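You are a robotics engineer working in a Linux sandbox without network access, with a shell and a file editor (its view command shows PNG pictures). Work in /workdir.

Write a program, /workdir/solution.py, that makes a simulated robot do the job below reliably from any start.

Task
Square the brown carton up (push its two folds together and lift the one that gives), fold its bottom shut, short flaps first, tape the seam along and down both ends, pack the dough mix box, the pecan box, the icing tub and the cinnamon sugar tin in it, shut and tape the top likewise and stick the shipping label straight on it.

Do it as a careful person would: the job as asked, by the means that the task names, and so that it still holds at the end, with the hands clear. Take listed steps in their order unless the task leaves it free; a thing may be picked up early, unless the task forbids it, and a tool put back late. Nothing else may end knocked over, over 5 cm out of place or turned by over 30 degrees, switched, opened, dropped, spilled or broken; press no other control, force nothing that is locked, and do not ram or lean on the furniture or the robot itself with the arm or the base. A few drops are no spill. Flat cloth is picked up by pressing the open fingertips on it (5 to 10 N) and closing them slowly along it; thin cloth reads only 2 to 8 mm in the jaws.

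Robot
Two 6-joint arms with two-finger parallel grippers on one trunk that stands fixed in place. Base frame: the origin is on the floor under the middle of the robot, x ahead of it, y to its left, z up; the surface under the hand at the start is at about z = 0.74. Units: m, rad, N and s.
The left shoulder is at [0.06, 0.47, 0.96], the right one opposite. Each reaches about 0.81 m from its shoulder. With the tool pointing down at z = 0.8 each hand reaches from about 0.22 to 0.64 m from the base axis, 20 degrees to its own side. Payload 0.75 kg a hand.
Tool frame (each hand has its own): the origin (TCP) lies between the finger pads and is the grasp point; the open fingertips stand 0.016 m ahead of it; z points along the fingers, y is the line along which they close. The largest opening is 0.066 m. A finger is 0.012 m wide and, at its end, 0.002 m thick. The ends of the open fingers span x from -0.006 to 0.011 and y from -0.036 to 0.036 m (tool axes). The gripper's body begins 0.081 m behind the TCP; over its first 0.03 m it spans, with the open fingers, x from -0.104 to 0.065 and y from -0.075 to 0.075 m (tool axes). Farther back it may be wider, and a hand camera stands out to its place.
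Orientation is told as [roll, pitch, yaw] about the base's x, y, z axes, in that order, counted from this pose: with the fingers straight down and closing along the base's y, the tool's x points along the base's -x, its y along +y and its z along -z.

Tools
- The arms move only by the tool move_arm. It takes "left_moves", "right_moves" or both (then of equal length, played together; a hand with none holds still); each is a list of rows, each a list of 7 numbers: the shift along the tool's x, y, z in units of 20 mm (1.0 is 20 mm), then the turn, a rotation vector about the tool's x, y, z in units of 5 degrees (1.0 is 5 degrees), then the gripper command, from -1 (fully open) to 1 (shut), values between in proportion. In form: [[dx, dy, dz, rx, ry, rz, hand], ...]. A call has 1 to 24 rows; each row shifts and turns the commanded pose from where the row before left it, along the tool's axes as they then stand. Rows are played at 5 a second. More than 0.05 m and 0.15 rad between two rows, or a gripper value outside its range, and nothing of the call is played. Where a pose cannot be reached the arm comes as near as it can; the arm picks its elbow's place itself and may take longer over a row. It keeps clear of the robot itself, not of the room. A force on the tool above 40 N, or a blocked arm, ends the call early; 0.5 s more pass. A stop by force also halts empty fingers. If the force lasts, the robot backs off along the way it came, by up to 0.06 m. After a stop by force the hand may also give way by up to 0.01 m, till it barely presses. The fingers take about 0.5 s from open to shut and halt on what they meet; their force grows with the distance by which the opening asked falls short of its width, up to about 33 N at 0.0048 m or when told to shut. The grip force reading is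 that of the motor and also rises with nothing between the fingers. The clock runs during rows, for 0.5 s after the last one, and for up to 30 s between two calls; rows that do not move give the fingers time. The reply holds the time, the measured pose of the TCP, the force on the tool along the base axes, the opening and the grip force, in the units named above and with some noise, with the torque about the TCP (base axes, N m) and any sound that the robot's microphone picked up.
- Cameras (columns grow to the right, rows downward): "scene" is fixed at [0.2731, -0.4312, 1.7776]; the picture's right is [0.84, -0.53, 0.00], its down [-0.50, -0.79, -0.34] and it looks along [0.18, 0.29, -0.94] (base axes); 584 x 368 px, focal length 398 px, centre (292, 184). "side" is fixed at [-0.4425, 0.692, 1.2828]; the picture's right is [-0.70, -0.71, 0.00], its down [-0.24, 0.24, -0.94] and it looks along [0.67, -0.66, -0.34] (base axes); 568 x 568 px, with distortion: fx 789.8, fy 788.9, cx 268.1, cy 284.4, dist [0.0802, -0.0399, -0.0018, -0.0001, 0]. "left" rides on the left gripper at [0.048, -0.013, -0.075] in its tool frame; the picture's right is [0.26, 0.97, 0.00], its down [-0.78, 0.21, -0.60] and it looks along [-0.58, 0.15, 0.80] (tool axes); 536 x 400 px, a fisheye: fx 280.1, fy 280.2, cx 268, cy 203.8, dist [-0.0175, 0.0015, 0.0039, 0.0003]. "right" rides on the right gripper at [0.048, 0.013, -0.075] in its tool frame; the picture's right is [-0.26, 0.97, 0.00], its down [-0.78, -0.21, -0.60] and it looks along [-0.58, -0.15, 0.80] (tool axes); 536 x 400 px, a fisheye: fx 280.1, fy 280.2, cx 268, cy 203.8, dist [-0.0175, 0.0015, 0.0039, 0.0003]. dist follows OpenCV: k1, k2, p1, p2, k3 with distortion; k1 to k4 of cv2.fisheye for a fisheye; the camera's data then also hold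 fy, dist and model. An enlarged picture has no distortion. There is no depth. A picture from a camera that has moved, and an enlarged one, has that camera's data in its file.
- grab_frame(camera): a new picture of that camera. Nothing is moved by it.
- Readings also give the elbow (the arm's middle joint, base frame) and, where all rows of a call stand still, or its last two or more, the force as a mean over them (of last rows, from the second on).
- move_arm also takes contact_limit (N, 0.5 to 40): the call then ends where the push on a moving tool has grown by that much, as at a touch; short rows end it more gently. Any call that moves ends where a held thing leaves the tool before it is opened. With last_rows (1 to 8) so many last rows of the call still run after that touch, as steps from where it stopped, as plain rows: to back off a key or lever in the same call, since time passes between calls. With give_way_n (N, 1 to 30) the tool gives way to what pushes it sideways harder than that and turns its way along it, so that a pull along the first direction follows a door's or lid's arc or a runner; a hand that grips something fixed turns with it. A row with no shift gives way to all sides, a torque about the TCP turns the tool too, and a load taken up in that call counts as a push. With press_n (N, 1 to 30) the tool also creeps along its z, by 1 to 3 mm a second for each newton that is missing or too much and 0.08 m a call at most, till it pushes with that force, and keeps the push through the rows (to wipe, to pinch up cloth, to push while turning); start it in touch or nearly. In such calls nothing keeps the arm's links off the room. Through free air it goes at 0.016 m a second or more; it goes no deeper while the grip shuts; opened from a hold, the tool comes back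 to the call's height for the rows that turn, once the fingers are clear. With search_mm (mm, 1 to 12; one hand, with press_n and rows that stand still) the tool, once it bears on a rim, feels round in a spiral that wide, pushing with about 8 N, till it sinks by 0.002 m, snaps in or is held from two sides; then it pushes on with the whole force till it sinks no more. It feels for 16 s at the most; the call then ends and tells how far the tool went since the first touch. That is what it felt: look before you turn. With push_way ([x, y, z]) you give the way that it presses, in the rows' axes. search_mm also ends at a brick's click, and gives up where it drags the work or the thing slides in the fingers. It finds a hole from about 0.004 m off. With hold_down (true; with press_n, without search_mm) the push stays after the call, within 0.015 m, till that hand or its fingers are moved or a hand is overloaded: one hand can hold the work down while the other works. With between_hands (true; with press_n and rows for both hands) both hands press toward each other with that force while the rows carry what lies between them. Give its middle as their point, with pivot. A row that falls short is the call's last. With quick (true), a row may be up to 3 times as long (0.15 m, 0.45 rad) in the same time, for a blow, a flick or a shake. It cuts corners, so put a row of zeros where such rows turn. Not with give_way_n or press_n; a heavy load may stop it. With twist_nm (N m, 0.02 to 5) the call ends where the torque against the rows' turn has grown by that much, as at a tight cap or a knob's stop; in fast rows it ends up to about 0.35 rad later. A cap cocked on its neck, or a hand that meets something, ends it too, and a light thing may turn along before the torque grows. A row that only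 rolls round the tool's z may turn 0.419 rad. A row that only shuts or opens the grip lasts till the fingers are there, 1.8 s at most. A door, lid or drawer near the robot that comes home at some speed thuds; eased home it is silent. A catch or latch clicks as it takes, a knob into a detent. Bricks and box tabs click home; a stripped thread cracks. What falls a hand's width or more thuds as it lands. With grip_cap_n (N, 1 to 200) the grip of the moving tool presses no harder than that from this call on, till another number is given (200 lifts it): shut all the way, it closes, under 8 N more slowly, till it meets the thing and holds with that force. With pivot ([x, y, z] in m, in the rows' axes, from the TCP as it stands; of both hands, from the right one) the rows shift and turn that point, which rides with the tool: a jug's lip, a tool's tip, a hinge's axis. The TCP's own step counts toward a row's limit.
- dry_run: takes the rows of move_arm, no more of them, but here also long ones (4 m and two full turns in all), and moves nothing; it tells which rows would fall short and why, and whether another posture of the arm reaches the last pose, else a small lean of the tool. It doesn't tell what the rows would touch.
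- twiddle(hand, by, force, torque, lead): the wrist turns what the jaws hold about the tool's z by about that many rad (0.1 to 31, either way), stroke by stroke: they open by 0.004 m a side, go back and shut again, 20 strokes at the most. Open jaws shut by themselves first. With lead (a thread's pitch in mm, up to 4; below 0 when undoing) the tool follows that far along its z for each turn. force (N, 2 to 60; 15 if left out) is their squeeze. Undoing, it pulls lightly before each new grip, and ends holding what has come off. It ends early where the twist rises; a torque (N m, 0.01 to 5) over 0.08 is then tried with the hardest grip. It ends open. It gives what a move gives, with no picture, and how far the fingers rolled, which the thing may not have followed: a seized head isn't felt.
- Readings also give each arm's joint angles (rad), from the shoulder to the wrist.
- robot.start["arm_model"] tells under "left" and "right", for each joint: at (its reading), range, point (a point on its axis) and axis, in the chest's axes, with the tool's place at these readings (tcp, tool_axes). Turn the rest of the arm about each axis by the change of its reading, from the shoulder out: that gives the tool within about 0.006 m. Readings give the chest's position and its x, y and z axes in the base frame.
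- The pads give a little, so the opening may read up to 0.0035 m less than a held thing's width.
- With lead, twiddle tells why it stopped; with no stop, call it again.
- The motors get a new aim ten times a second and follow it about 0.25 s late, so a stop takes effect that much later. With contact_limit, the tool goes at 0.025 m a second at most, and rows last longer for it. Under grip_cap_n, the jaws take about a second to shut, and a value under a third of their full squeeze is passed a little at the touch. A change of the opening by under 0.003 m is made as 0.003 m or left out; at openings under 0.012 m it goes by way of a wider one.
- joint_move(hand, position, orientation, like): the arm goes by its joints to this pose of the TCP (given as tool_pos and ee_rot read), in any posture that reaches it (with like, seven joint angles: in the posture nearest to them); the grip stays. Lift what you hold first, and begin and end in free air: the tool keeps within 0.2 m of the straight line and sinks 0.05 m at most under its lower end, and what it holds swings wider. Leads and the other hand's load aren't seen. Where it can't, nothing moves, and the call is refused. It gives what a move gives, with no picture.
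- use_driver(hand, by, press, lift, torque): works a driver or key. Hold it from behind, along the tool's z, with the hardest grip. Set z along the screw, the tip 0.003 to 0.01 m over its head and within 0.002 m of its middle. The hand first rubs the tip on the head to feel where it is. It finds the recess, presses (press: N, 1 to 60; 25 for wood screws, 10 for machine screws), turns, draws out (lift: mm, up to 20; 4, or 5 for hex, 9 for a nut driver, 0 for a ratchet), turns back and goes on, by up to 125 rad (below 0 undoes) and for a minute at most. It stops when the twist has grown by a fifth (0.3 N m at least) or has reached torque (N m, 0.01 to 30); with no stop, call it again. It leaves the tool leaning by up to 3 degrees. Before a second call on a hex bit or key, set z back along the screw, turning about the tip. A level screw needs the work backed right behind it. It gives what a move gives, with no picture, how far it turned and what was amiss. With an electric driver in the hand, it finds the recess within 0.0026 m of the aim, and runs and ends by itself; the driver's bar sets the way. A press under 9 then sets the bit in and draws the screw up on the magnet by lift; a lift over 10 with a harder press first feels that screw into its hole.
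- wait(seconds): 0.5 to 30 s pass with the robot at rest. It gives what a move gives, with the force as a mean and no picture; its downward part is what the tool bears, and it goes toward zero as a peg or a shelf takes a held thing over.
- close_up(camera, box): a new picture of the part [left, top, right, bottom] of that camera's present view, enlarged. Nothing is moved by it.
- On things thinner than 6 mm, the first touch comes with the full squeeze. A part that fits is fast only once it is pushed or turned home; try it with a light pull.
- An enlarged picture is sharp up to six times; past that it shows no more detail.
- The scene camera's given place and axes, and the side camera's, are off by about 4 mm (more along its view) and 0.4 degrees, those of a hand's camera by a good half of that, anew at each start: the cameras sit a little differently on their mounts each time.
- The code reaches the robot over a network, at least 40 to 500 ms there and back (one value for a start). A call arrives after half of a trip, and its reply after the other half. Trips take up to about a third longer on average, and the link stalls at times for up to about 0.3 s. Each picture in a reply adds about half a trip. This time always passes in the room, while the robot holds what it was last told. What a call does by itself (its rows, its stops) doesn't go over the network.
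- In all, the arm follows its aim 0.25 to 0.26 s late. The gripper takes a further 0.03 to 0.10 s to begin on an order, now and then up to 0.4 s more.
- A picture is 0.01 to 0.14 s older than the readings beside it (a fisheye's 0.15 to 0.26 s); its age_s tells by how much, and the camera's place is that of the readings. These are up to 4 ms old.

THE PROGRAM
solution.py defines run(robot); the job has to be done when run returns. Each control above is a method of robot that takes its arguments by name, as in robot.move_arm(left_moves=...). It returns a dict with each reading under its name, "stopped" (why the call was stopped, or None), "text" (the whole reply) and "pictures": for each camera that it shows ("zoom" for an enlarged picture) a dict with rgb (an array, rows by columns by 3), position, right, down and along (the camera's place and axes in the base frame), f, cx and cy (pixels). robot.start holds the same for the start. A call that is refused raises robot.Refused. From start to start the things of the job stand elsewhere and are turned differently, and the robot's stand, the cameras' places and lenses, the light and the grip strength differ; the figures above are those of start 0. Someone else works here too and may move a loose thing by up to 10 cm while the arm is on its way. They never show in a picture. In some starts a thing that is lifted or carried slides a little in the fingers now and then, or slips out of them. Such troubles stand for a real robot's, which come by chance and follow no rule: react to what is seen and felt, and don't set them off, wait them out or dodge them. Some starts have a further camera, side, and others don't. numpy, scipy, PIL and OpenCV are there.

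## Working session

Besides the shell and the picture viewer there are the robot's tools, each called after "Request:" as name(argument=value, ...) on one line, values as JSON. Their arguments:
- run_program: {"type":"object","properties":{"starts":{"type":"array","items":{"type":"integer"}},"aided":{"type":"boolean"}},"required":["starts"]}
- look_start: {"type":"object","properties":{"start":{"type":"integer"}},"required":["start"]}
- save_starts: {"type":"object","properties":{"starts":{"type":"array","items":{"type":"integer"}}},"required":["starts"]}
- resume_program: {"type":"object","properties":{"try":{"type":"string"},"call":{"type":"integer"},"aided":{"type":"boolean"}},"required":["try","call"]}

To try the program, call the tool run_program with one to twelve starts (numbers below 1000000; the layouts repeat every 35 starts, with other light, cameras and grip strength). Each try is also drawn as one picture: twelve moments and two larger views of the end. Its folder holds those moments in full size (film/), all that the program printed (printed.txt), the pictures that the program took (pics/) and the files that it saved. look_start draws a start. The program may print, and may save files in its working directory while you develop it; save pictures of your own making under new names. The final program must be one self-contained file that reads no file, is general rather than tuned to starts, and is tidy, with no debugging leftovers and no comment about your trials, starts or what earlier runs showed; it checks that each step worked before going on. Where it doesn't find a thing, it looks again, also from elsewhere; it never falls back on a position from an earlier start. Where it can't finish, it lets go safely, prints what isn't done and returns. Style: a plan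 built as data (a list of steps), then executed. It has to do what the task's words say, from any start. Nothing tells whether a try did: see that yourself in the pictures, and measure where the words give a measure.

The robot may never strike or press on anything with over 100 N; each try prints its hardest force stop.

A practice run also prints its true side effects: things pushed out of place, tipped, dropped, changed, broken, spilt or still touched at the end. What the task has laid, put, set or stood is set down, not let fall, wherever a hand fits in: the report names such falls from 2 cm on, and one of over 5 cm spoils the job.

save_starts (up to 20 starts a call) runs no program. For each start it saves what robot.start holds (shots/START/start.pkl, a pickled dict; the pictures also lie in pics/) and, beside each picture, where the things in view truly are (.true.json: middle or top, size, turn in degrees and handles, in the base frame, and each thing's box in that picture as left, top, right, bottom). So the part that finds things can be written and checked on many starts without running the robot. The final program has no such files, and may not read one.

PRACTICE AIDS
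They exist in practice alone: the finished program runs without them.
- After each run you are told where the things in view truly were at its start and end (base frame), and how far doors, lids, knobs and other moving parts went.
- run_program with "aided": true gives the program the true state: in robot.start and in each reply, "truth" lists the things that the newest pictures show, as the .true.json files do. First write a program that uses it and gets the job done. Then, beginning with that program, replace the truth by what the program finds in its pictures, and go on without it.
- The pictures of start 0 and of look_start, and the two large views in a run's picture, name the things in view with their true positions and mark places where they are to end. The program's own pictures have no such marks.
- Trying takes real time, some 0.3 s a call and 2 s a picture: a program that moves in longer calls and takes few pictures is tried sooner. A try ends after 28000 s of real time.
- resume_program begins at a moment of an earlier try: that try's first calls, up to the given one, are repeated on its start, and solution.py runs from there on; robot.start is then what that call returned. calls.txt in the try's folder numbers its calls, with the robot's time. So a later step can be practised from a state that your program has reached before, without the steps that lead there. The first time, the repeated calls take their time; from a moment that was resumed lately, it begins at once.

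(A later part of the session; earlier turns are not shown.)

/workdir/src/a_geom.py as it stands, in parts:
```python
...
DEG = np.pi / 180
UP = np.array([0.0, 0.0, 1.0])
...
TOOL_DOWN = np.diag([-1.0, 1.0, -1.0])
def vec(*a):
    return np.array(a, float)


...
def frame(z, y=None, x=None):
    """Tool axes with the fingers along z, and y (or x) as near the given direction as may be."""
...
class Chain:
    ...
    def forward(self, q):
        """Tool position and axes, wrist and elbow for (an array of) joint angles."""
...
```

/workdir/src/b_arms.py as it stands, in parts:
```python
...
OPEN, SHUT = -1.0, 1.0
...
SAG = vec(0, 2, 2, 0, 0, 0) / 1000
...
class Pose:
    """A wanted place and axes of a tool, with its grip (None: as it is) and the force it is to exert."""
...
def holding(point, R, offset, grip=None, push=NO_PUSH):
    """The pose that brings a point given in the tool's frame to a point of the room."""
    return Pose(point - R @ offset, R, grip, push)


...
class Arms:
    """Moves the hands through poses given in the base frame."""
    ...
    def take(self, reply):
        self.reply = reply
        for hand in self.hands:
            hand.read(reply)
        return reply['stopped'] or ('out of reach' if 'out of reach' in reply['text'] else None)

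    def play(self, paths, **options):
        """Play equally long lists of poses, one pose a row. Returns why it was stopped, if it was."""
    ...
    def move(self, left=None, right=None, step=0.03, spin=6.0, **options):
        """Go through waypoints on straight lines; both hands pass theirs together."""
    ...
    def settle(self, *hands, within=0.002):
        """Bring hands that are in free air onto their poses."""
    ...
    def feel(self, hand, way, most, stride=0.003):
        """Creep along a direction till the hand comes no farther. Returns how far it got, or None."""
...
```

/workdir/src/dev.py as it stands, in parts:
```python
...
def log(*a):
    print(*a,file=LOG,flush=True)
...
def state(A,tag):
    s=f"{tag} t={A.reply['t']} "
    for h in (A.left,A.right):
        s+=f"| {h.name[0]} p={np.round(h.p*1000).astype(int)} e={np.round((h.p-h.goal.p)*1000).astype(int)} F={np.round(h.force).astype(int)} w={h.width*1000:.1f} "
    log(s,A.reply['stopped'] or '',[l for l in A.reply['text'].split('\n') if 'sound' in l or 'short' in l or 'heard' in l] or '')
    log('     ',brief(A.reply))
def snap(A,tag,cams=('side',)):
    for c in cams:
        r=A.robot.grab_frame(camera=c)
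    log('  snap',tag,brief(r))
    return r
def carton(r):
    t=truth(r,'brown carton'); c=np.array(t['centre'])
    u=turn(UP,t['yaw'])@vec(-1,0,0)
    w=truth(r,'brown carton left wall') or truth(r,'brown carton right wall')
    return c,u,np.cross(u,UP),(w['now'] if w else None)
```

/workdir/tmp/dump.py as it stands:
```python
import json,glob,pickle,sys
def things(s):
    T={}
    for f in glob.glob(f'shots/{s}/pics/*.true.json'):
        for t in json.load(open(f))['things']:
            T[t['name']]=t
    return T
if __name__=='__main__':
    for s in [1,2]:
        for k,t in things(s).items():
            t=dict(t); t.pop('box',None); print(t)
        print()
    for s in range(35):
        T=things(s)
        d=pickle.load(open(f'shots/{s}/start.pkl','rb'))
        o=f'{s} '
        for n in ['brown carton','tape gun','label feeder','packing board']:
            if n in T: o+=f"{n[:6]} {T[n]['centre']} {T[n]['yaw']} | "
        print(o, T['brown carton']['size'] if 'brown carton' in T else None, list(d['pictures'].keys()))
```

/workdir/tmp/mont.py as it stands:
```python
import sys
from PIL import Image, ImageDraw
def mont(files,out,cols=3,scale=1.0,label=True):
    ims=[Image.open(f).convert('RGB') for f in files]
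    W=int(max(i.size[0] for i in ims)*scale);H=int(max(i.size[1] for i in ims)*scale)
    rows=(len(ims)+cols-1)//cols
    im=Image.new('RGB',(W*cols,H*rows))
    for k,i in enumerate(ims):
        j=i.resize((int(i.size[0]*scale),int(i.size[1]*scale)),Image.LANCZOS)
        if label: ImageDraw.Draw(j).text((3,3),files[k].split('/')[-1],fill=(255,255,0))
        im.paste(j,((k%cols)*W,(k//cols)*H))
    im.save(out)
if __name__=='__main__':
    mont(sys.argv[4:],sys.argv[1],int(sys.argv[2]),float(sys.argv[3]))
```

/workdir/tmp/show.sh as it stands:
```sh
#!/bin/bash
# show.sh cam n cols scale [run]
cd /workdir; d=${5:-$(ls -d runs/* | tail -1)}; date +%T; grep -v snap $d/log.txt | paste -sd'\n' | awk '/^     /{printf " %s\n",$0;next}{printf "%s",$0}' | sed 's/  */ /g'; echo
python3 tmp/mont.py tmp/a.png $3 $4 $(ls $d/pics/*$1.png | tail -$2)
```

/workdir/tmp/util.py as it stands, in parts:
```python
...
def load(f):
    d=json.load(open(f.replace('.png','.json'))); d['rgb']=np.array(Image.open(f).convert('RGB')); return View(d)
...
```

View /workdir/start0/pics/000_side.png

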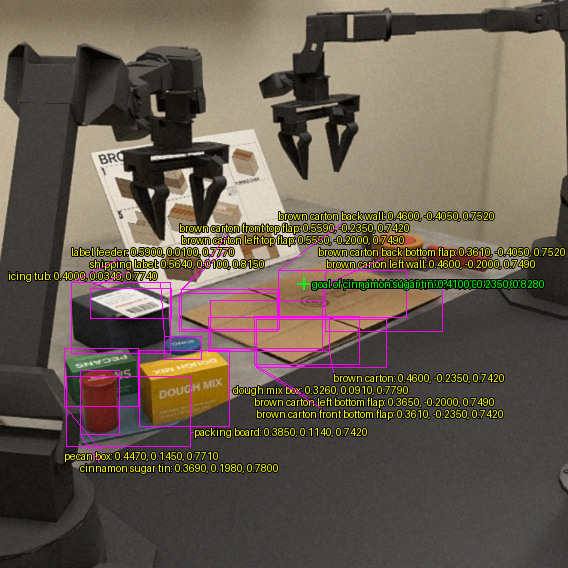

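View /workdir/start0/pics/000_scene.png

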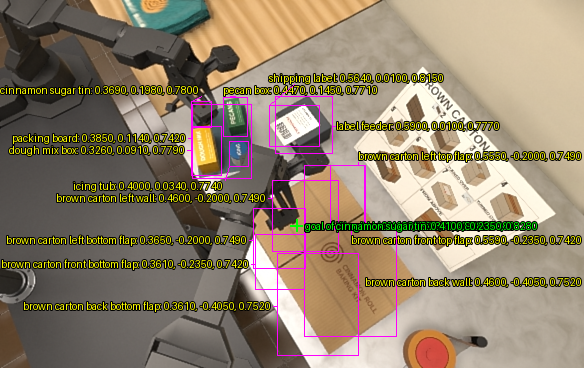

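```bash
cd /workdir; cat src/exp3.py; cat src/exp7.py; cat runs/020_start24/log.txt | head -60; python3 tmp/dump.py | head -30
```

```text
def run(robot):
    A=Arms(robot); L,R=A.left,A.right
    t=truth(robot.start,'brown carton'); c=np.array(t['centre']); c[2]=0.74
    u=turn(UP,t['yaw'])@vec(-1,0,0); v=np.cross(u,UP)
    def P(a,b,w): return c+a*u+b*v+w*UP
    def lt(p,T):
        Rt=frame(-UP*np.cos(T*DEG)-u*np.sin(T*DEG),x=u); return (p-Rt@vec(0.004,0,0.016),Rt,SHUT)
    def rt(p,T):
        Rt=frame(-UP*np.cos(T*DEG)+u*np.sin(T*DEG),y=u); return (p-Rt@vec(0.004,-0.033,0.016),Rt,OPEN)
    A.move(left=lt(P(0.135,0,0.2),15),right=rt(P(-0.305,-0.02,0.2),27)); state(A,'above')
    A.move(left=lt(P(0.135,0,0.03),15),right=rt(P(-0.305,-0.02,0.03),27)); state(A,'near')
    A.move(left=lt(P(0.135,0,-0.004),15),right=rt(P(-0.305,-0.02,-0.004),27),step=0.01); state(A,'down')
    snap(A,'down',('side','left','right'))
    A.move(left=lt(P(0.118,0,-0.002),15),right=rt(P(-0.280,-0.02,0.0),27),step=0.005); state(A,'push')
    snap(A,'push',('side','left','right'))
    for g,T,s in ((8,15,0),(15,15,0),(25,15,0),(40,20,0.01),(55,30,0.03),(70,40,0.05),(85,48,0.07),(95,48,0.07)):
        A.move(left=lt(P(0.118-s,0,0.002),T),right=rt(P(-0.11-s-0.17*np.cos(g*DEG),-0.02,0.17*np.sin(g*DEG)-0.005),27),step=0.008); state(A,'g%d'%g)
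        snap(A,'g%d'%g)
    A.move(right=rt(P(-0.28,-0.02,0.2),27),step=0.01); state(A,'back')
    snap(A,'back')
    A.take(robot.wait(seconds=10)); state(A,'waited')
    snap(A,'waited',('side','scene'))
def run(robot):
    A=Arms(robot); L,R=A.left,A.right
    c,u,v,_=carton(robot.start); c[2]=0.74
    def P(a,b,w): return c+a*u+b*v+w*UP
    def lt(p,T):
        Rt=frame(-UP*np.cos(T*DEG)-u*np.sin(T*DEG),x=u); return (p-Rt@vec(0.004,0,0.016),Rt,OPEN)
    def rt(p,T):
        Rt=frame(-UP*np.cos(T*DEG)+u*np.sin(T*DEG),y=u); return (p-Rt@vec(0.004,-0.033,0.016),Rt,OPEN)
    A.move(left=lt(P(0.135,0,0.2),25),right=rt(P(-0.305,0,0.2),27))
    A.move(left=lt(P(0.135,0,0.03),25),right=rt(P(-0.305,0,0.03),27))
    A.move(left=lt(P(0.135,0,-0.004),25),right=rt(P(-0.305,0,-0.004),27),step=0.01); state(A,'down')
    A.move(left=lt(P(0.112,0,-0.002),25),right=rt(P(-0.280,0,0.0),27),step=0.005); state(A,'push')
    for g,T,s in ((4,25,0.02),(8,25,0.03),(15,25,0.04),(25,25,0.04),(40,25,0.04),(55,30,0.04),(65,30,0.04)):
        A.move(left=lt(P(0.112-s,0,0.002),T),right=rt(P(-0.11-0.17*np.cos(g*DEG)-0.01,0,0.17*np.sin(g*DEG)-0.005),27),step=0.008); state(A,'g%d'%g)
        snap(A,'g%d'%g)
    c,u,v,g0=carton(A.reply); c[2]=0.74
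    def top(g,press):
        s=0.17-0.030/np.sin(g*DEG)
        return rt(P(-0.122-s*np.cos(g*DEG),0,s*np.sin(g*DEG)-press),27)
    A.move(right=top(g0,0.012),step=0.008); state(A,'press'); snap(A,'')
    A.move(left=[lt(P(0.16,0,0.05),30),lt(P(0.25,0,0.25),30)]); state(A,'left off'); snap(A,'')
    for g in (75,90,100,110,120,130,140):
        A.move(right=top(g,0.015),step=0.008); state(A,'o%d'%g); snap(A,'')
    A.move(right=top(110,0.0),step=0.008); state(A,'b110'); snap(A,'')
    A.move(right=top(90,0.0),step=0.008); state(A,'b90'); snap(A,'')
    A.move(right=top(70,-0.02),step=0.008); state(A,'b70'); snap(A,'')
    A.move(right=top(70,-0.08),step=0.008); state(A,'up'); snap(A,'')
    A.take(robot.wait(seconds=10)); state(A,'waited')
near t=13.0 | l p=[391  86 767] e=[2 0 1] F=[ 8 -5 -6] w=0.0 | r p=[ 371 -390  766] e=[-1  1 -1] F=[ 1 -1  6] w=0.0   
      BOX[0.38, -0.054, 0.742] yaw-92.0 tilt0 GUN[0.465, -0.492, 0.773] yaw-6.0 tilt6 lw=2
down t=29.5 | l p=[390  92 750] e=[1 0 3] F=[-1  1  0] w=0.0 | r p=[ 390 -380  763] e=[0 0 0] F=[-1  2  5] w=0.0  stopped in row 2 (right hand): the force on the tool passed its limit at 60 N (the readings are from after the stop); the commanded pose is now the measured one 
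      BOX[0.38, -0.054, 0.742] yaw-92.0 tilt0 GUN[0.476, -0.49, 0.773] yaw-11.0 tilt6 lw=2
table -0.004610258414835089 0.008692571947130134
W 0.003 0.013 t=36.2 | l p=[392  79 750] e=[3 1 3] F=[-5 13 12] w=2.2 | r p=[ 378 -359  766] e=[5 1 4] F=[-8 -6 18] w=13.0   
      BOX[0.38, -0.054, 0.742] yaw-92.0 tilt0 lw=2
  H [0.126  0.0035 0.0002] [-0.3022  0.0051 -0.0008]
 lift t=37.9 | l p=[383  70 750] e=[-6 -8  2] F=[-3  5  3] w=1.6 | r p=[ 371 -352  774] e=[-2  8 -1] F=[  8  -3 -10] w=13.5   
      BOX[0.375, -0.06, 0.742] yaw-91.0 tilt0 lw=2
 18N t=39.1 | l p=[382  68 750] e=[ -7 -10   2] F=[ 2 13  4] w=0.8 | r p=[ 369 -353  775] e=[-4  7 -2] F=[  9 -15  -8] w=14.6   
      BOX[0.374, -0.062, 0.742] yaw-91.0 tilt0 lw=2.1
 rel t=40.9 | l p=[379  73 750] e=[-10  -7   0] F=[ 4 -8 -2] w=1.1 | r p=[ 372 -358  769] e=[-1  5  0] F=[-8  3 10] w=13.0   
      BOX[0.373, -0.061, 0.742] yaw-90.0 tilt0 lw=2 rw=2
W 0.003 0 t=46.8 | l p=[381  73 750] e=[4 1 3] F=[-6 13 13] w=2.2 | r p=[ 384 -360  765] e=[7 2 7] F=[-2 -6 19] w=0.0   
      BOX[0.373, -0.061, 0.742] yaw-90.0 tilt0 lw=2 rw=2
  H [0.1267 0.0037 0.0002] [-0.2915  0.007   0.002 ]
 lift t=48.3 | l p=[380  71 750] e=[3 0 2] F=[-1  8  4] w=1.6 | r p=[ 378 -358  772] e=[1 4 1] F=[ 8 -3 -2] w=0.0   
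      BOX[0.372, -0.059, 0.743] yaw-91.0 tilt1 lw=2 rw=2
 18N t=49.6 | l p=[380  70 750] e=[ 3 -1  2] F=[ 5 15  6] w=0.8 | r p=[ 375 -358  772] e=[-2  4 -1] F=[  8 -15  -1] w=0.0   
      BOX[0.371, -0.06, 0.742] yaw-91.0 tilt0 lw=3.5 rw=3.5
 rel t=51.3 | l p=[379  72 750] e=[ 2 -1  0] F=[ 8 -9 -2] w=1.4 | r p=[ 377 -364  766] e=[0 0 1] F=[-10   4   8] w=0.0   
      BOX[0.371, -0.059, 0.742] yaw-91.0 tilt0 lw=2 rw=2
W 0 0.013 t=57.0 | l p=[382  76 749] e=[4 4 2] F=[-6 22 22] w=0.0 | r p=[ 372 -361  764] e=[3 4 3] F=[-2 -3 13] w=13.0   
      BOX[0.371, -0.055, 0.742] yaw-91.0 tilt0 lw=2 rw=2
  H [ 0.1272  0.0044 -0.0007] [-0.2991  0.0028 -0.0021]
 lift t=58.6 | l p=[380  72 749] e=[2 1 2] F=[-3 11  6] w=0.0 | r p=[ 368 -361  774] e=[-2  4 -1] F=[ 6 -4 -9] w=12.4   
      BOX[0.369, -0.057, 0.744] yaw-91.0 tilt1 lw=2 rw=2
 18N t=59.8 | l p=[380  71 749] e=[ 2 -1  1] F=[ 8 12  4] w=0.0 | r p=[ 366 -362  776] e=[-4  4  0] F=[  4 -15  -8] w=11.1   
      BOX[0.369, -0.058, 0.742] yaw-92.0 tilt0 lw=5.7 rw=5.7
 rel t=61.5 | l p=[376  72 749] e=[-1 -2  0] F=[ 7 -8 -4] w=0.0 | r p=[ 369 -366  769] e=[-1  2  1] F=[-8  1  9] w=13.0   
      BOX[0.366, -0.058, 0.742] yaw-91.0 tilt0 lw=2 rw=2
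W 0.006 0.01 t=67.0 | l p=[375  77 751] e=[3 2 3] F=[-8 18 17] w=5.7 | r p=[ 365 -360  764] e=[1 3 3] F=[-5 -5 11] w=9.7   
      BOX[0.366, -0.055, 0.742] yaw-91.0 tilt0 lw=2 rw=2
  H [0.1297 0.0025 0.0003] [-0.2975  0.0004 -0.0018]
 lift t=68.7 | l p=[375  76 751] e=[3 1 2] F=[-1 12 10] w=5.7 | r p=[ 365 -359  773] e=[ 1  4 -1] F=[ 6 -4 -9] w=9.5   
      BOX[0.366, -0.056, 0.744] yaw-91.0 tilt1 lw=2 rw=2
 18N t=69.9 | l p=[374  74 751] e=[ 1 -1  2] F=[ 7 13  6] w=4.6 | r p=[ 363 -359  775] e=[-2  4 -1] F=[  8 -16  -7] w=8.4   
      BOX[0.366, -0.057, 0.742] yaw-92.0 tilt0 lw=5.4 rw=5.4
 rel t=71.6 | l p=[372  76 752] e=[ 0 -1  1] F=[ 4 -6 -2] w=5.7 | r p=[ 365 -363  769] e=[1 2 1] F=[-8  0  8] w=10.0   
      BOX[0.363, -0.055, 0.743] yaw-92.0 tilt0 lw=2 rw=2
W 0 0 t=77.3 | l p=[375  73 752] e=[ 3 -3  5] F=[-3 12 16] w=0.0 | r p=[ 362 -355  762] e=[6 1 5] F=[-8 -6 12] w=0.0   
      BOX[0.355, -0.055, 0.742] yaw-97.0 tilt0 lw=2 rw=2
  H [0.1202 0.0032 0.0025] [-0.292   0.006  -0.0002]
 lift t=78.9 | l p=[374  72 752] e=[ 3 -4  5] F=[1 8 7] w=0.0 | r p=[ 356 -354  772] e=[0 1 1] F=[  4  -4 -10] w=0.0   
      BOX[0.353, -0.055, 0.745] yaw-98.0 tilt1 lw=2 rw=2
 18N t=80.1 | l p=[374  72 752] e=[ 3 -4  4] F=[ 0 18 11] w=0.0 | r p=[ 355 -355  771] e=[-2  1 -2] F=[  6 -18  -8] w=0.0   
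      BOX[0.353, -0.055, 0.744] yaw-98.0 tilt1 lw=2 rw=2
 rel t=81.8 | l p=[372  74 752] e=[ 1 -4  3] F=[ 6 -7  3] w=0.0 | r p=[ 356 -357  765] e=[-1  1  0] F=[-8  0  6] w=0.0   
      BOX[0.351, -0.054, 0.742] yaw-98.0 tilt0 lw=2 rw=2
  snap  BOX[0.351, -0.054, 0.742] yaw-98.0 tilt0 lw=2 rw=2
{'name': 'brown carton', 'centre': [0.374, -0.141, 0.742], 'size': [0.24, 0.111, 0.004], 'yaw': -92.0, 'tilt': 0, 'foot_top_z': [0.74, 0.743]}
{'name': 'dough mix box', 'centre': [0.4, 0.148, 0.779], 'size': [0.11, 0.052, 0.068], 'yaw': -90.0, 'tilt': 0, 'foot_top_z': [0.745, 0.813]}
{'name': 'brown carton inside', 'top': [0.324, -0.14, 0.828], 'size': [0.228, 0.158], 'yaw': -92.0}
{'name': 'pecan box', 'centre': [0.303, 0.058, 0.771], 'size': [0.09, 0.046, 0.052], 'yaw': -90.0, 'tilt': 0, 'foot_top_z': [0.745, 0.797]}
{'name': 'icing tub', 'centre': [0.311, 0.178, 0.774], 'size': [0.054, 0.054, 0.058], 'yaw': -93.0, 'tilt': 0, 'foot_top_z': [0.745, 0.803]}
{'name': 'cinnamon sugar tin', 'centre': [0.393, 0.033, 0.78], 'size': [0.046, 0.046, 0.07], 'yaw': -93.0, 'tilt': 0, 'foot_top_z': [0.745, 0.815]}
{'name': 'shipping label', 'centre': [0.515, 0.062, 0.815], 'size': [0.076, 0.114, 0.0], 'yaw': -115.0, 'tilt': 0, 'foot_top_z': [0.814, 0.816]}
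{'name': 'brown carton left wall', 'centre': [0.375, -0.106, 0.749], 'moves': 'turns', 'axis': [-1.0, 0.03, 0.0], 'pivot': [0.372, -0.191, 0.75], 'now': 2.0, 'shut_open': [90.0, 0.0]}
{'name': 'brown carton back wall', 'centre': [0.368, -0.311, 0.752], 'moves': 'turns', 'axis': [-1.0, 0.03, 0.0], 'pivot': [0.364, -0.431, 0.75], 'now': 178.0, 'shut_open': [90.0, 0.0]}
{'name': 'brown carton front bottom flap', 'centre': [0.275, -0.138, 0.742], 'handles': [[0.241, -0.098, 0.742]], 'moves': 'turns', 'axis': [0.03, 1.0, 0.0], 'pivot': [0.318, -0.14, 0.742], 'now': 0.0, 'shut_open': [90.0, 0.0]}
{'name': 'brown carton left bottom flap', 'centre': [0.28, -0.103, 0.749], 'handles': [[0.244, -0.129, 0.75]], 'moves': 'turns', 'axis': [-0.03, -1.0, 0.03], 'pivot': [0.323, -0.105, 0.749], 'now': 0.0, 'shut_open': [90.0, 0.0]}
{'name': 'brown carton front top flap', 'centre': [0.473, -0.145, 0.742], 'handles': [[0.507, -0.146, 0.742]], 'moves': 'turns', 'axis': [-0.03, -1.0, 0.0], 'pivot': [0.429, -0.143, 0.742], 'now': 0.0, 'shut_open': [90.0, 0.0]}
{'name': 'brown carton left top flap', 'centre': [0.47, -0.109, 0.749], 'handles': [[0.505, -0.111, 0.749]], 'moves': 'turns', 'axis': [0.03, 1.0, -0.03], 'pivot': [0.427, -0.108, 0.749], 'now': 0.0, 'shut_open': [90.0, 0.0]}
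{'name': 'brown carton back bottom flap', 'centre': [0.269, -0.308, 0.752], 'handles': [[0.233, -0.346, 0.752]], 'moves': 'turns', 'axis': [-0.03, -1.0, 0.0], 'pivot': [0.313, -0.309, 0.752], 'now': 0.0, 'shut_open': [90.0, 0.0]}
{'name': 'brown carton back top flap', 'centre': [0.467, -0.315, 0.752], 'handles': [[0.502, -0.316, 0.752]], 'moves': 'turns', 'axis': [0.03, 1.0, 0.0], 'pivot': [0.424, -0.313, 0.752], 'now': 0.0, 'shut_open': [90.0, 0.0]}
{'name': 'brown carton right wall', 'centre': [0.367, -0.347, 0.745], 'moves': 'turns', 'axis': [-1.0, 0.03, 0.0], 'pivot': [0.37, -0.261, 0.743], 'now': 2.0, 'shut_open': [90.0, 0.0]}

{'name': 'brown carton', 'centre': [0.46, -0.185, 0.742], 'size': [0.24, 0.111, 0.004], 'yaw': -90.0, 'tilt': 0, 'foot_top_z': [0.74, 0.743]}
{'name': 'dough mix box', 'centre': [0.332, 0.044, 0.779], 'size': [0.11, 0.052, 0.068], 'yaw': 105.0, 'tilt': 0, 'foot_top_z': [0.745, 0.813]}
{'name': 'brown carton inside', 'top': [0.41, -0.185, 0.828], 'size': [0.228, 0.158], 'yaw': -90.0}
{'name': 'pecan box', 'centre': [0.402, 0.156, 0.771], 'size': [0.09, 0.046, 0.052], 'yaw': 105.0, 'tilt': 0, 'foot_top_z': [0.745, 0.797]}
{'name': 'icing tub', 'centre': [0.425, 0.039, 0.774], 'size': [0.054, 0.054, 0.058], 'yaw': 102.0, 'tilt': 0, 'foot_top_z': [0.745, 0.803]}
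{'name': 'cinnamon sugar tin', 'centre': [0.308, 0.157, 0.78], 'size': [0.046, 0.046, 0.07], 'yaw': 102.0, 'tilt': 0, 'foot_top_z': [0.745, 0.815]}
{'name': 'shipping label', 'centre': [0.564, 0.06, 0.815], 'size': [0.076, 0.114, 0.0], 'yaw': -90.0, 'tilt': 0, 'foot_top_z': [0.814, 0.816]}
{'name': 'packing board', 'centre': [0.368, 0.096, 0.742], 'size': [0.21, 0.16, 0.005], 'yaw': 102.0, 'tilt': 0, 'foot_top_z': [0.74, 0.745]}
{'name': 'label feeder', 'centre': [0.59, 0.06, 0.777], 'size': [0.12, 0.118, 0.075], 'yaw': -90.0, 'tilt': 0, 'foot_top_z': [0.74, 0.815]}
{'name': 'brown carton left bottom flap', 'centre': [0.365, -0.15, 0.749], 'handles': [[0.33, -0.177, 0.75]], 'moves': 'turns', 'axis': [0.0, -1.0, 0.03], 'pivot': [0.408, -0.15, 0.749], 'now': 0.0, 'shut_open': [90.0, 0.0]}
{'name': 'brown carton left wall', 'centre': [0.46, -0.15, 0.749], 'moves': 'turns', 'axis': [-1.0, 0.0, 0.0], 'pivot': [0.46, -0.235, 0.75], 'now': 2.0, 'shut_open': [90.0, 0.0]}
{'name': 'brown carton front bottom flap', 'centre': [0.361, -0.185, 0.742], 'handles': [[0.326, -0.146, 0.742]], 'moves': 'turns', 'axis': [0.0, 1.0, 0.0], 'pivot': [0.404, -0.185, 0.742], 'now': 0.0, 'shut_open': [90.0, 0.0]}
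{'name': 'brown carton left top flap', 'centre': [0.555, -0.15, 0.749], 'handles': [[0.59, -0.15, 0.749]], 'moves': 'turns', 'axis': [0.0, 1.0, -0.03], 'pivot': [0.512, -0.15, 0.749], 'now': 0.0, 'shut_open': [90.0, 0.0]}Exception ignored on flushing sys.stdout:
BrokenPipeError: [Errno 32] Broken pipe
```

```bash
cd /workdir; sed -i 's/^STICTION = .*/STICTION = vec(2.2, 7, 6, 3, 3, 3.5) \/ 1000/' src/b_arms.py
cat > src/exp10.py <<'EOF'
def run(robot):
    A=Arms(robot); L,R=A.left,A.right
    c,u,v,_=carton(robot.start); c[2]=0.74
    def P(a,b,w): return c+a*u+b*v+w*UP
    def lt(p,T,F=0,Fz=0):
        Rt=frame(-UP*np.cos(T*DEG)-u*np.sin(T*DEG),y=u)
        return holding(p,Rt,vec(0.004,0.033,0.016),OPEN,-F*u+Fz*UP)
    def rt(p,T,F=0,Fz=0):
        Rt=frame(-UP*np.cos(T*DEG)+u*np.sin(T*DEG),y=u)
        return holding(p,Rt,vec(0.004,-0.033,0.016),OPEN,F*u+Fz*UP)
    def tip(h): return ((h.p+h.R@vec(0.004,0.033*(1 if h is L else -1),0.016))-c)@np.column_stack([u,v,UP])
    TL,TR,b=25,20,0.0
    A.move(left=lt(P(0.135,b,0.2),TL),right=rt(P(-0.305,b,0.2),TR))
    A.move(left=lt(P(0.135,b,0.012),TL),right=rt(P(-0.305,b,0.012),TR),step=0.015); A.settle(L,R); state(A,'near')
    A.feel(L,-UP,0.03); A.feel(R,-UP,0.03); state(A,'down')
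    zl,zr=tip(L)[2],tip(R)[2]; log('table',zl,zr)
    for hl,hr in ((0.003,0.009),(0.003,0.011),(0.003,0.007),(0.001,0.013)):
        A.move(left=lt(P(0.13,b,zl+hl),TL),right=rt(P(-0.30,b,zr+hr),TR),step=0.005); A.settle(L,R,within=0.001)
        log('  H0',tip(L)-vec(0,0,zl),tip(R)-vec(0,0,zr))
        A.move(left=lt(P(0.12,b,zl+hl),TL,3),right=rt(P(-0.29,b,zr+hr),TR,3),step=0.003)
        log('  H1',tip(L)-vec(0,0,zl),tip(R)-vec(0,0,zr))
        A.move(left=lt(P(0.12,b,zl+hl),TL,22),right=rt(P(-0.29,b,zr+hr),TR,22),step=0.003); state(A,'sq %g %g'%(hl,hr))
        log('  H2',tip(L)-vec(0,0,zl),tip(R)-vec(0,0,zr))
        def C(g): return P(-0.12-0.17*np.cos(g*DEG),b,zr+0.004+0.17*np.sin(g*DEG))
        A.move(left=lt(P(0.12,b,zl+hl),TL,22),right=rt(C(12),TR,22,2),step=0.005); state(A,' lift')
        log('  H3',tip(L)-vec(0,0,zl),tip(R)-vec(0,0,zr))
        g=carton(A.reply)[3]
        if g>6: break
        A.move(left=lt(P(0.12,b,zl+hl),TL,5),right=rt(C(2),TR,5),step=0.005)
        A.move(left=lt(P(0.13,b,zl+hl),TL,0),right=rt(P(-0.30,b,zr+hr),TR,0),step=0.005); state(A,' rel')
        c,u,v,_=carton(A.reply); c[2]=0.74
    for g,F in ((20,8),(30,5),(45,3),(60,2)):
        s=0.17*(1-np.cos(g*DEG))
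        A.move(left=lt(P(0.12-s,b,zl+hl),max(TL,min(g+5,55)),F),right=rt(C(g)-s*u,TR,F,0.5),step=0.006); state(A,'g%d'%g)
        log('  H',tip(L)-vec(0,0,zl),tip(R)-vec(0,0,zr))
        snap(A,'')
EOF
cat src/a_geom.py src/b_arms.py src/dev.py src/exp10.py > solution.py
```

```text
(no output)
```

Request:
run_program(starts=[24], aided=true)

```text
start 24: the program ran to its end; ended at 75 s after 61 calls; force stops 1, the hardest at 40 N; side effects: kit carton left is still touched; picture: runs/021_start24/film.png
truly, at the start (base frame, m): brown carton middle [0.382, -0.01, 0.742], turned -92.0 degrees; dough mix box middle [0.395, 0.377, 0.779], turned -72.0 degrees; brown carton inside top [0.332, -0.008, 0.828], turned -92.0 degrees; pecan box middle [0.33, 0.262, 0.771], turned -72.0 degrees; icing tub middle [0.302, 0.378, 0.774], turned -75.0 degrees; cinnamon sugar tin middle [0.424, 0.265, 0.78], turned -75.0 degrees; shipping label middle [0.524, 0.175, 0.815], turned -99.0 degrees; brown carton left wall middle [0.383, 0.026, 0.749], turned to 2.0 degrees (shut 90.0, open 0.0); brown carton left bottom flap middle [0.288, 0.029, 0.749], turned to 0.0 degrees (shut 90.0, open 0.0); brown carton front bottom flap middle [0.283, -0.006, 0.742], turned to 0.0 degrees (shut 90.0, open 0.0); packing board middle [0.361, 0.323, 0.742], turned -75.0 degrees; brown carton back wall middle [0.375, -0.179, 0.752], turned to 178.0 degrees (shut 90.0, open 0.0); brown carton back bottom flap middle [0.277, -0.176, 0.752], turned to 0.0 degrees (shut 90.0, open 0.0); brown carton left top flap middle [0.478, 0.022, 0.749], turned to 0.0 degrees (shut 90.0, open 0.0); brown carton front top flap middle [0.481, -0.013, 0.742], turned to 0.0 degrees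 (shut 90.0, open 0.0); brown carton back top flap middle [0.474, -0.183, 0.752], turned to 0.0 degrees (shut 90.0, open 0.0)
truly, at the end (base frame, m): brown carton middle [0.318, -0.022, 0.742], turned -117.0 degrees; dough mix box middle [0.396, 0.379, 0.779], turned -72.0 degrees; brown carton inside top [0.274, 0.001, 0.828], turned -117.0 degrees; pecan box middle [0.331, 0.264, 0.771], turned -72.0 degrees; icing tub middle [0.303, 0.381, 0.774], turned -75.0 degrees; cinnamon sugar tin middle [0.428, 0.293, 0.78], turned -74.0 degrees; shipping label middle [0.524, 0.175, 0.815], turned -99.0 degrees; brown carton left wall middle [0.334, 0.009, 0.749], turned to 2.0 degrees (shut 90.0, open 0.0); brown carton left top flap middle [0.418, -0.035, 0.749], turned to -0.1 degrees (shut 90.0, open 0.0); brown carton left bottom flap middle [0.25, 0.053, 0.749], turned to 0.1 degrees (shut 90.0, open 0.0); brown carton front top flap middle [0.405, -0.068, 0.742], turned to 0.3 degrees (shut 90.0, open 0.0); brown carton front bottom flap middle [0.23, 0.024, 0.742], turned to 0.1 degrees (shut 90.0, open 0.0); brown carton back wall middle [0.239, -0.173, 0.752], turned to 178.0 degrees (shut 90.0, open 0.0); brown carton back top flap middle [0.327, -0.218, 0.751], turned to 0.4 degrees (shut 90.0, open 0.0); brown carton back bottom flap middle [0.152, -0.127, 0.751], turned to 0.2 degrees (shut 90.0, open 0.0); label feeder middle [0.549, 0.171, 0.777], turned -99.0 degrees
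truly, parts that move: brown carton left wall turns from 90 (shut) to 0 (open) degrees: 2 at the start, 2 to 2.1 on the way, 2 at the end; brown carton left bottom flap turns from 90 (shut) to 0 (open) degrees: 0 at the start, 0 to 0.1 on the way, 0.1 at the end; brown carton front bottom flap turns from 90 (shut) to 0 (open) degrees: 0 at the start, 0 to 0.1 on the way, 0.1 at the end; brown carton back wall turns from 90 (shut) to 0 (open) degrees: 178 at the start, 178 to 178 on the way, 178 at the end; brown carton back bottom flap turns from 90 (shut) to 0 (open) degrees: 0 at the start, 0 to 0.2 on the way, 0.2 at the end; brown carton left top flap turns from 90 (shut) to 0 (open) degrees: 0 at the start, -0.2 to 0 on the way, -0.1 at the end; brown carton front top flap turns from 90 (shut) to 0 (open) degrees: 0 at the start, 0 to 0.3 on the way, 0.3 at the end; brown carton back top flap turns from 90 (shut) to 0 (open) degrees: 0 at the start, 0 to 0.4 on the way, 0.4 at the end
```

```bash
cd /workdir; tmp/show.sh side 4 2 0.8
```

```text
13:43:36
near t=7.3 | l p=[391 100 780] e=[ 1 -1 0] F=[ 2 -1 -3] w=65.9 | r p=[ 377 -290 778] e=[ 1 0 -1] F=[3 0 5] w=65.9 BOX[0.382, -0.01, 0.742] yaw-92.0 tilt0 lw=2
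down t=17.4 | l p=[391 100 767] e=[ 1 -2 1] F=[-1 0 -2] w=65.9 | r p=[ 375 -290 769] e=[-1 -1 0] F=[ 4 1 -3] w=65.9 BOX[0.382, -0.01, 0.742] yaw-92.0 tilt0 lw=2
table -0.0017475769701857935 0.002410944511420654 H0 [ 0.131 -0.0003 0.0005] [-0.2997 -0. 0.009 ] H1 [ 0.1153 -0.003 0.0072] [-0.2859 -0.0011 0.011 ]sq 0.003 0.009 t=23.8 | l p=[354 53 776] e=[-36 -34 6] F=[-5 8 3] w=65.9 | r p=[ 362 -249 780] e=[-15 25 3] F=[-2 -5 1] w=65.9 BOX[0.368, 0.019, 0.742] yaw-98.0 tilt0 lw=2
 H2 [ 0.0849 -0.0326 0.0088] [-0.2652 -0.0146 0.0115] lift t=25.8 | l p=[348 48 776] e=[-41 -38 7] F=[-4 5 3] w=65.9 | r p=[ 354 -237 813] e=[-22 34 5] F=[-1 1 -9] w=65.9 BOX[0.366, 0.021, 0.742] yaw-99.0 tilt0 lw=2
 H3 [ 0.0799 -0.0375 0.0091] [-0.253 -0.0219 0.0435] rel t=28.9 | l p=[384 85 775] e=[ -6 -11 5] F=[ 6 -9 0] w=65.3 | r p=[ 377 -284 781] e=[1 1 4] F=[ 7 3 -3] w=65.9 BOX[0.366, 0.022, 0.742] yaw-100.0 tilt0 lw=2
 H0 [ 0.1257 -0.0013 0.0065] [-0.2993 0.0012 0.0112] H1 [0.1245 0.0012 0.0066] [-0.2878 0.0008 0.0115]sq 0.003 0.011 t=37.4 | l p=[390 115 773] e=[ 4 -2 4] F=[ 3 17 21] w=65.9 | r p=[ 317 -227 780] e=[-7 12 0] F=[-4 -9 2] w=65.9 BOX[0.354, 0.04, 0.742] yaw-111.0 tilt0 lw=2
 H2 [0.1185 0.0042 0.0064] [-0.2797 -0.0085 0.0109] lift t=39.2 | l p=[365 90 774] e=[-22 -26 4] F=[-2 7 16] w=65.6 | r p=[ 312 -213 811] e=[-13 22 3] F=[-2 -2 -8] w=65.9 BOX[0.329, 0.016, 0.742] yaw-111.0 tilt0 lw=2
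 H3 [ 0.09 -0.0151 0.0067] [-0.2662 -0.0151 0.0416] rel t=42.1 | l p=[390 123 774] e=[ 1 -3 4] F=[ 3 -8 10] w=64.5 | r p=[ 324 -249 782] e=[2 0 2] F=[ 6 5 -8] w=65.9 BOX[0.352, 0.047, 0.742] yaw-111.0 tilt0 lw=2
 H0 [ 0.1223 -0.0011 0.0059] [-0.3033 0.0004 0.0053] H1 [ 0.1223 -0.0008 0.0058] [-0.2894 0.0003 0.0085]sq 0.003 0.007 t=51.6 | l p=[391 137 772] e=[0 1 3] F=[-1 18 29] w=65.9 | r p=[ 258 -197 777] e=[-3 4 2] F=[-3 -9 6] w=65.9 BOX[0.348, 0.056, 0.742] yaw-115.0 tilt0 lw=2.1
 H2 [ 0.1215 -0.0004 0.006 ] [-0.2874 -0.0033 0.0087] lift t=53.5 | l p=[379 120 773] e=[-12 -16 3] F=[-2 9 22] w=65.3 | r p=[ 257 -189 813] e=[-5 9 5] F=[-1 0 -7] w=65.9 BOX[0.333, 0.041, 0.742] yaw-117.0 tilt0 lw=2
 H3 [ 0.1015 -0.0035 0.0061] [-0.2792 -0.0073 0.0443] rel t=56.7 | l p=[401 158 766] e=[ 7 13 -3] F=[ 0 -8 9] w=64.8 | r p=[ 258 -212 780] e=[ 0 -1 4] F=[ 5 7 -4] w=65.9 BOX[0.351, 0.055, 0.742] yaw-115.0 tilt0 lw=2
 H0 [ 0.1378 -0.0019 -0.0006] [-0.3015 0.0005 0.0126] H1 [ 0.1367 0.0012 -0.0002] [-0.298 0.0013 0.0129]sq 0.001 0.013 t=63.5 | l p=[405 134 766] e=[ 9 -7 -1] F=[ 6 20 6] w=65.9 | r p=[ 235 -189 776] e=[-8 -3 -6] F=[-12 -21 11] w=65.9 BOX[0.352, 0.053, 0.742] yaw-116.0 tilt0 lw=2
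 H2 [ 0.1183 0.0144 -0.0003] [-0.2961 -0.006 0.0075] lift t=64.2 | l p=[405 134 767] e=[0 0 0] F=[1 0 2] w=65.9 | r p=[ 235 -190 776] e=[0 0 0] F=[1 0 0] w=65.9 stopped in row 1 (left hand): the arm was blocked (hand on something outside); the commanded pose is now the measured one BOX[0.352, 0.053, 0.742] yaw-116.0 tilt0 lw=2
 H3 [0.1182 0.0145 0. ] [-0.2965 -0.0056 0.0073] rel t=66.5 | l p=[405 140 767] e=[ 6 -10 -1] F=[ 5 -7 0] w=65.6 | r p=[ 238 -193 779] e=[ 0 3 -3] F=[ 5 7 -4] w=65.9 BOX[0.354, 0.055, 0.742] yaw-115.0 tilt0 lw=2
g20 t=68.9 | l p=[386 114 766] e=[ -8 -18 -1] F=[-6 6 5] w=65.9 | r p=[ 244 -182 829] e=[-2 4 -2] F=[-2 0 -8] w=65.9 BOX[0.34, 0.027, 0.742] yaw-116.0 tilt0 lw=2
 H [ 0.0898 0.0028 -0.0004] [-0.2869 -0.0028 0.0603]g30 t=70.5 | l p=[383 114 770] e=[ -8 -11 -2] F=[-4 2 4] w=65.9 | r p=[ 244 -184 857] e=[-2 2 -1] F=[ 1 -1 -8] w=65.9 BOX[0.339, 0.023, 0.742] yaw-117.0 tilt0 lw=2
 H [ 0.0844 -0.0012 -0.0007] [-0.2889 -0.0026 0.0879]g45 t=72.6 | l p=[380 103 775] e=[-3 -6 0] F=[-8 5 5] w=65.9 | r p=[ 244 -184 891] e=[-2 2 -2] F=[-1 0 -8] w=65.9 BOX[0.33, 0.006, 0.742] yaw-116.0 tilt0 lw=2
 H [0.0637 0.0004 0.001 ] [-0.2888 -0.0022 0.1226]g60 t=74.6 | l p=[369 77 776] e=[-1 -3 1] F=[-9 6 6] w=65.9 | r p=[ 245 -186 918] e=[-1 1 -2] F=[ 0 0 -8] w=65.9 BOX[0.318, -0.022, 0.742] yaw-117.0 tilt0 lw=2
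 H [0.0326 0.0013 0.0016] [-0.2898 -0.0014 0.1495]
```

```bash
cd /workdir; cat > src/exp11.py <<'EOF'
def run(robot):
    global STICTION,SAG
    STICTION=STICTION*0; SAG=SAG*0
    A=Arms(robot); L,R=A.left,A.right
    import pickle
    D=[]
    def rec(tag):
        D.append((tag,A.reply['t'],[(h.goal_q.copy(),h.q.copy(),h.force.copy(),h.p.copy(),h.goal.p.copy()) for h in A.hands]))
    def q2(h,q):
        p,Rr,_,_=h.chain.forward(q); return Pose(p,Rr,OPEN)
    A.move(left=Pose(vec(0.39,0.10,0.86),TOOL_DOWN),right=Pose(vec(0.38,-0.30,0.86),TOOL_DOWN))
    q0={h:h.goal_q.copy() for h in A.hands}
    seq=list(range(0,9))+list(range(8,-9,-1))+list(range(-8,9))
    for j in (0,1,2,4):
        for k in seq:
            A.play({h:[q2(h,q0[h]+np.eye(6)[j]*k*0.003)] for h in A.hands}); rec((j,k))
        A.take(robot.wait(seconds=5)); rec((j,99))
    for k in (0,40,0,-40,0,10,0,-10,0,100,0,-100,0):
        A.move(**{h.name:q2(h,q0[h]+vec(1,0.5,-1,1,1,1)*k*0.001) for h in A.hands}); rec((9,k))
    pickle.dump(D,open('D.pkl','wb'))
EOF
cat src/a_geom.py src/b_arms.py src/dev.py src/exp11.py > solution.py
```

```text
(no output)
```

Request:
run_program(starts=[24])

```text
start 24: the program ran to its end; ended at 170 s after 190 calls; force stops 0; side effects: none; picture: runs/022_start24/film.png
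truly, at the start (base frame, m): brown carton middle [0.382, -0.01, 0.742], turned -92.0 degrees; dough mix box middle [0.395, 0.377, 0.779], turned -72.0 degrees; brown carton inside top [0.332, -0.008, 0.828], turned -92.0 degrees; pecan box middle [0.33, 0.262, 0.771], turned -72.0 degrees; icing tub middle [0.302, 0.378, 0.774], turned -75.0 degrees; cinnamon sugar tin middle [0.424, 0.265, 0.78], turned -75.0 degrees; shipping label middle [0.524, 0.175, 0.815], turned -99.0 degrees; brown carton left wall middle [0.383, 0.026, 0.749], turned to 2.0 degrees (shut 90.0, open 0.0); brown carton left bottom flap middle [0.288, 0.029, 0.749], turned to 0.0 degrees (shut 90.0, open 0.0); brown carton front bottom flap middle [0.283, -0.006, 0.742], turned to 0.0 degrees (shut 90.0, open 0.0); packing board middle [0.361, 0.323, 0.742], turned -75.0 degrees; brown carton back wall middle [0.375, -0.179, 0.752], turned to 178.0 degrees (shut 90.0, open 0.0); brown carton back bottom flap middle [0.277, -0.176, 0.752], turned to 0.0 degrees (shut 90.0, open 0.0); brown carton left top flap middle [0.478, 0.022, 0.749], turned to 0.0 degrees (shut 90.0, open 0.0); brown carton front top flap middle [0.481, -0.013, 0.742], turned to 0.0 degrees (shut 90.0, open 0.0); brown carton back top flap middle [0.474, -0.183, 0.752], turned to 0.0 degrees (shut 90.0, open 0.0)
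truly, at the end (base frame, m): brown carton middle [0.382, -0.01, 0.742], turned -92.0 degrees; dough mix box middle [0.395, 0.377, 0.779], turned -72.0 degrees; brown carton inside top [0.332, -0.008, 0.828], turned -92.0 degrees; pecan box middle [0.33, 0.262, 0.771], turned -72.0 degrees; icing tub middle [0.302, 0.378, 0.774], turned -75.0 degrees; cinnamon sugar tin middle [0.424, 0.265, 0.78], turned -75.0 degrees; shipping label middle [0.524, 0.175, 0.815], turned -99.0 degrees; brown carton left wall middle [0.383, 0.026, 0.749], turned to 2.0 degrees (shut 90.0, open 0.0); brown carton back wall middle [0.375, -0.179, 0.752], turned to 178.0 degrees (shut 90.0, open 0.0); brown carton left top flap middle [0.478, 0.022, 0.749], turned to 0.0 degrees (shut 90.0, open 0.0); brown carton left bottom flap middle [0.288, 0.029, 0.749], turned to 0.0 degrees (shut 90.0, open 0.0); brown carton back top flap middle [0.474, -0.183, 0.752], turned to 0.0 degrees (shut 90.0, open 0.0); brown carton front top flap middle [0.481, -0.013, 0.742], turned to 0.0 degrees (shut 90.0, open 0.0); brown carton front bottom flap middle [0.283, -0.006, 0.742], turned to 0.0 degrees (shut 90.0, open 0.0); brown carton back bottom flap middle [0.277, -0.176, 0.752], turned to 0.0 degrees (shut 90.0, open 0.0); label feeder middle [0.549, 0.171, 0.777], turned -99.0 degrees
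truly, parts that move: brown carton left wall turns from 90 (shut) to 0 (open) degrees: 2 at the start, 2 to 2 on the way, 2 at the end; brown carton left bottom flap turns from 90 (shut) to 0 (open) degrees: 0 at the start, 0 to 0 on the way, 0 at the end; brown carton front bottom flap turns from 90 (shut) to 0 (open) degrees: 0 at the start, 0 to 0 on the way, 0 at the end; brown carton back wall turns from 90 (shut) to 0 (open) degrees: 178 at the start, 178 to 178 on the way, 178 at the end; brown carton back bottom flap turns from 90 (shut) to 0 (open) degrees: 0 at the start, 0 to 0 on the way, 0 at the end; brown carton left top flap turns from 90 (shut) to 0 (open) degrees: 0 at the start, 0 to 0 on the way, 0 at the end; brown carton front top flap turns from 90 (shut) to 0 (open) degrees: 0 at the start, 0 to 0 on the way, 0 at the end; brown carton back top flap turns from 90 (shut) to 0 (open) degrees: 0 at the start, 0 to 0 on the way, 0 at the end
```

```bash
cd /workdir; cat > tmp/fr.py <<'EOF'
import pickle,glob,numpy as np,cv2
np.set_printoptions(precision=1,suppress=True,linewidth=220)
D=pickle.load(open(sorted(glob.glob('runs/*'))[-1]+'/D.pkl','rb'))
for j in (0,1,2,4):
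    for h in (0,1):
        q0=[d for d in D if d[0]==(j,0)][0][2][h][0][j]
        print(j,h,' '.join('%.1f'%((d[2][h][0][j]-d[2][h][1][j])*1000) for d in D if d[0][0]==j))
for d in D:
    if d[0][0]==9: print(d[0],(d[2][0][0]-d[2][0][1])*1000,(d[2][1][0]-d[2][1][1])*1000)
EOF
python3 tmp/fr.py
```

```text
0 0 -1.8 1.2 3.9 5.3 4.9 5.3 5.0 2.4 4.9 4.6 1.6 -0.7 0.0 0.3 -1.0 0.4 0.1 0.5 -1.8 -1.8 -0.5 -2.8 -1.8 -2.2 -2.0 -3.9 -3.9 -0.7 2.6 5.7 5.9 6.4 6.3 5.3 5.7 4.0 6.4 4.0 4.5 4.8 4.8 4.8 7.2 5.8
0 1 -5.4 -2.3 0.6 1.1 2.3 3.6 3.7 4.3 3.9 3.7 0.5 -1.9 -1.6 0.1 -3.3 -3.6 -0.4 -2.4 -3.6 -4.0 -1.3 -1.4 -2.5 -4.5 -3.2 3.1 3.1 5.6 5.5 5.5 4.1 3.4 1.3 3.2 2.0 4.7 2.8 4.2 4.6 7.6 5.5 5.2 3.6 2.6
1 0 -12.1 -8.8 -5.5 -3.2 -3.0 -2.8 -4.2 -6.2 -3.0 -3.7 -7.0 -9.8 -12.9 -15.6 -19.2 -21.2 -24.2 -26.5 -30.0 -32.8 -35.3 -36.8 -27.2 -30.0 -32.9 -31.6 -31.5 -28.7 -25.8 -22.3 -18.4 -15.8 -13.9 -10.0 -7.4 -7.1 -5.1 -3.8 -1.1 -6.8 -7.4 -3.1 -6.0 -7.7
1 1 -0.7 2.2 5.9 8.9 11.7 14.7 13.6 8.1 10.7 9.5 6.5 3.5 0.4 -2.0 -5.2 -8.2 -10.9 -13.8 -12.7 -12.5 -15.1 -17.3 -10.5 -13.3 -13.5 -15.7 -15.9 -12.3 -9.2 -5.7 -3.4 0.0 3.0 7.1 7.4 9.2 10.5 8.3 9.3 10.3 11.9 10.4 11.9 10.0
2 0 7.2 9.4 13.0 8.4 3.6 8.9 12.0 9.1 13.7 13.8 10.2 8.2 5.2 1.1 1.1 1.6 5.0 1.8 0.6 7.2 9.9 8.8 4.3 2.1 7.0 4.7 5.4 7.2 10.7 13.8 13.1 14.8 10.9 16.1 12.3 9.1 6.5 8.4 11.5 11.6 14.6 17.3 13.0 10.1
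2 1 10.0 14.0 16.7 16.9 18.9 17.9 17.5 17.7 17.6 17.1 13.7 11.2 10.1 7.3 6.2 5.3 3.7 5.0 2.7 3.9 4.2 3.6 4.9 2.3 3.3 3.5 3.8 6.3 10.0 14.2 16.6 19.3 21.0 20.3 19.3 19.2 19.5 20.6 17.5 19.2 20.7 22.2 21.6 19.8
4 0 -15.0 -14.8 -12.3 -12.0 -9.6 -11.8 -8.6 -5.8 -17.1 -17.5 -20.8 -17.3 -20.7 -24.2 -19.4 -23.0 -19.4 -20.1 -15.9 -18.9 -22.2 -17.3 -19.3 -15.6 -19.2 -22.8 -23.2 -18.8 -15.8 -12.8 -18.7 -16.0 -15.9 -13.0 -10.0 -13.8 -10.7 -10.6 -7.6 -17.4 -16.4 -13.4 -13.4 -13.5
4 1 -26.9 -25.4 -22.9 -21.4 -18.4 -17.2 -19.6 -17.1 -28.7 -27.3 -29.5 -30.9 -33.6 -35.4 -28.4 -29.7 -32.1 -33.6 -37.1 -27.0 -28.4 -28.2 -31.3 -31.4 -34.1 -37.4 -37.6 -32.4 -29.5 -23.8 -26.0 -23.9 -20.8 -23.7 -20.7 -23.7 -21.0 -25.0 -23.9 -20.3 -20.1 -16.9 -19.2 -19.5
(9, 0) [  0.5 -15.7  11.8   0.9 -18.1  -0.7] [ -0.6   0.7  12.4  -3.3 -33.2   5.3]
(9, 40) [ -5.5  -4.6   5.5   7.  -12.6   1.1] [  2.2  10.6  -1.6   5.1 -16.1   5.8]
(9, 0) [ -0.2 -25.1  11.7  -1.  -12.7  -3.7] [ -1.9 -11.8  21.9  -6.6 -28.8   2.1]
(9, -40) [ -1.2 -34.1  16.9  -5.3 -18.   -1.5] [ -3.  -16.3  20.7  -9.9 -27.8   4.5]
(9, 0) [ -3.7 -12.9   1.7   7.  -11.1  -1.3] [  0.1   5.8   1.2   2.7 -13.8   9.5]
(9, 10) [-0.7 -8.  -1.6  7.7 -5.8 -1.7] [  2.    6.6   0.8  -0.5 -18.2   8.2]
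(9, 0) [ -3.  -14.5  14.3  -1.4 -19.6  -6.4] [ -2.9   1.3  12.1  -5.  -29.4  -2. ]
(9, -10) [ -4.7 -18.7  22.3  -3.9 -22.3  -4. ] [ -1.   -3.5  16.9 -11.7 -25.5   7.1]
(9, 0) [ -0.5 -14.3  15.    6.6 -18.1   2.1] [  2.6   1.4   7.4  -0.3 -24.4   7.9]
(9, 100) [ -2.   -4.1   1.7   5.3 -10.7  -2.9] [  2.4   6.2   4.6   3.6 -20.9   4.6]
(9, 0) [  1.4 -35.2  22.9  -2.9 -23.7   2.8] [ -2.1  -7.4  17.6  -8.9 -32.4   3.2]
(9, -100) [ -3.2 -32.4  17.2  -8.4 -19.3  -3.9] [ -2.   -5.7  15.1 -13.8 -33.6   7.3]
(9, 0) [-2.8  1.2 -5.1  7.6 -8.6 -2.7] [  1.1  13.9  -3.4  -1.3 -18.9   8.8]
```

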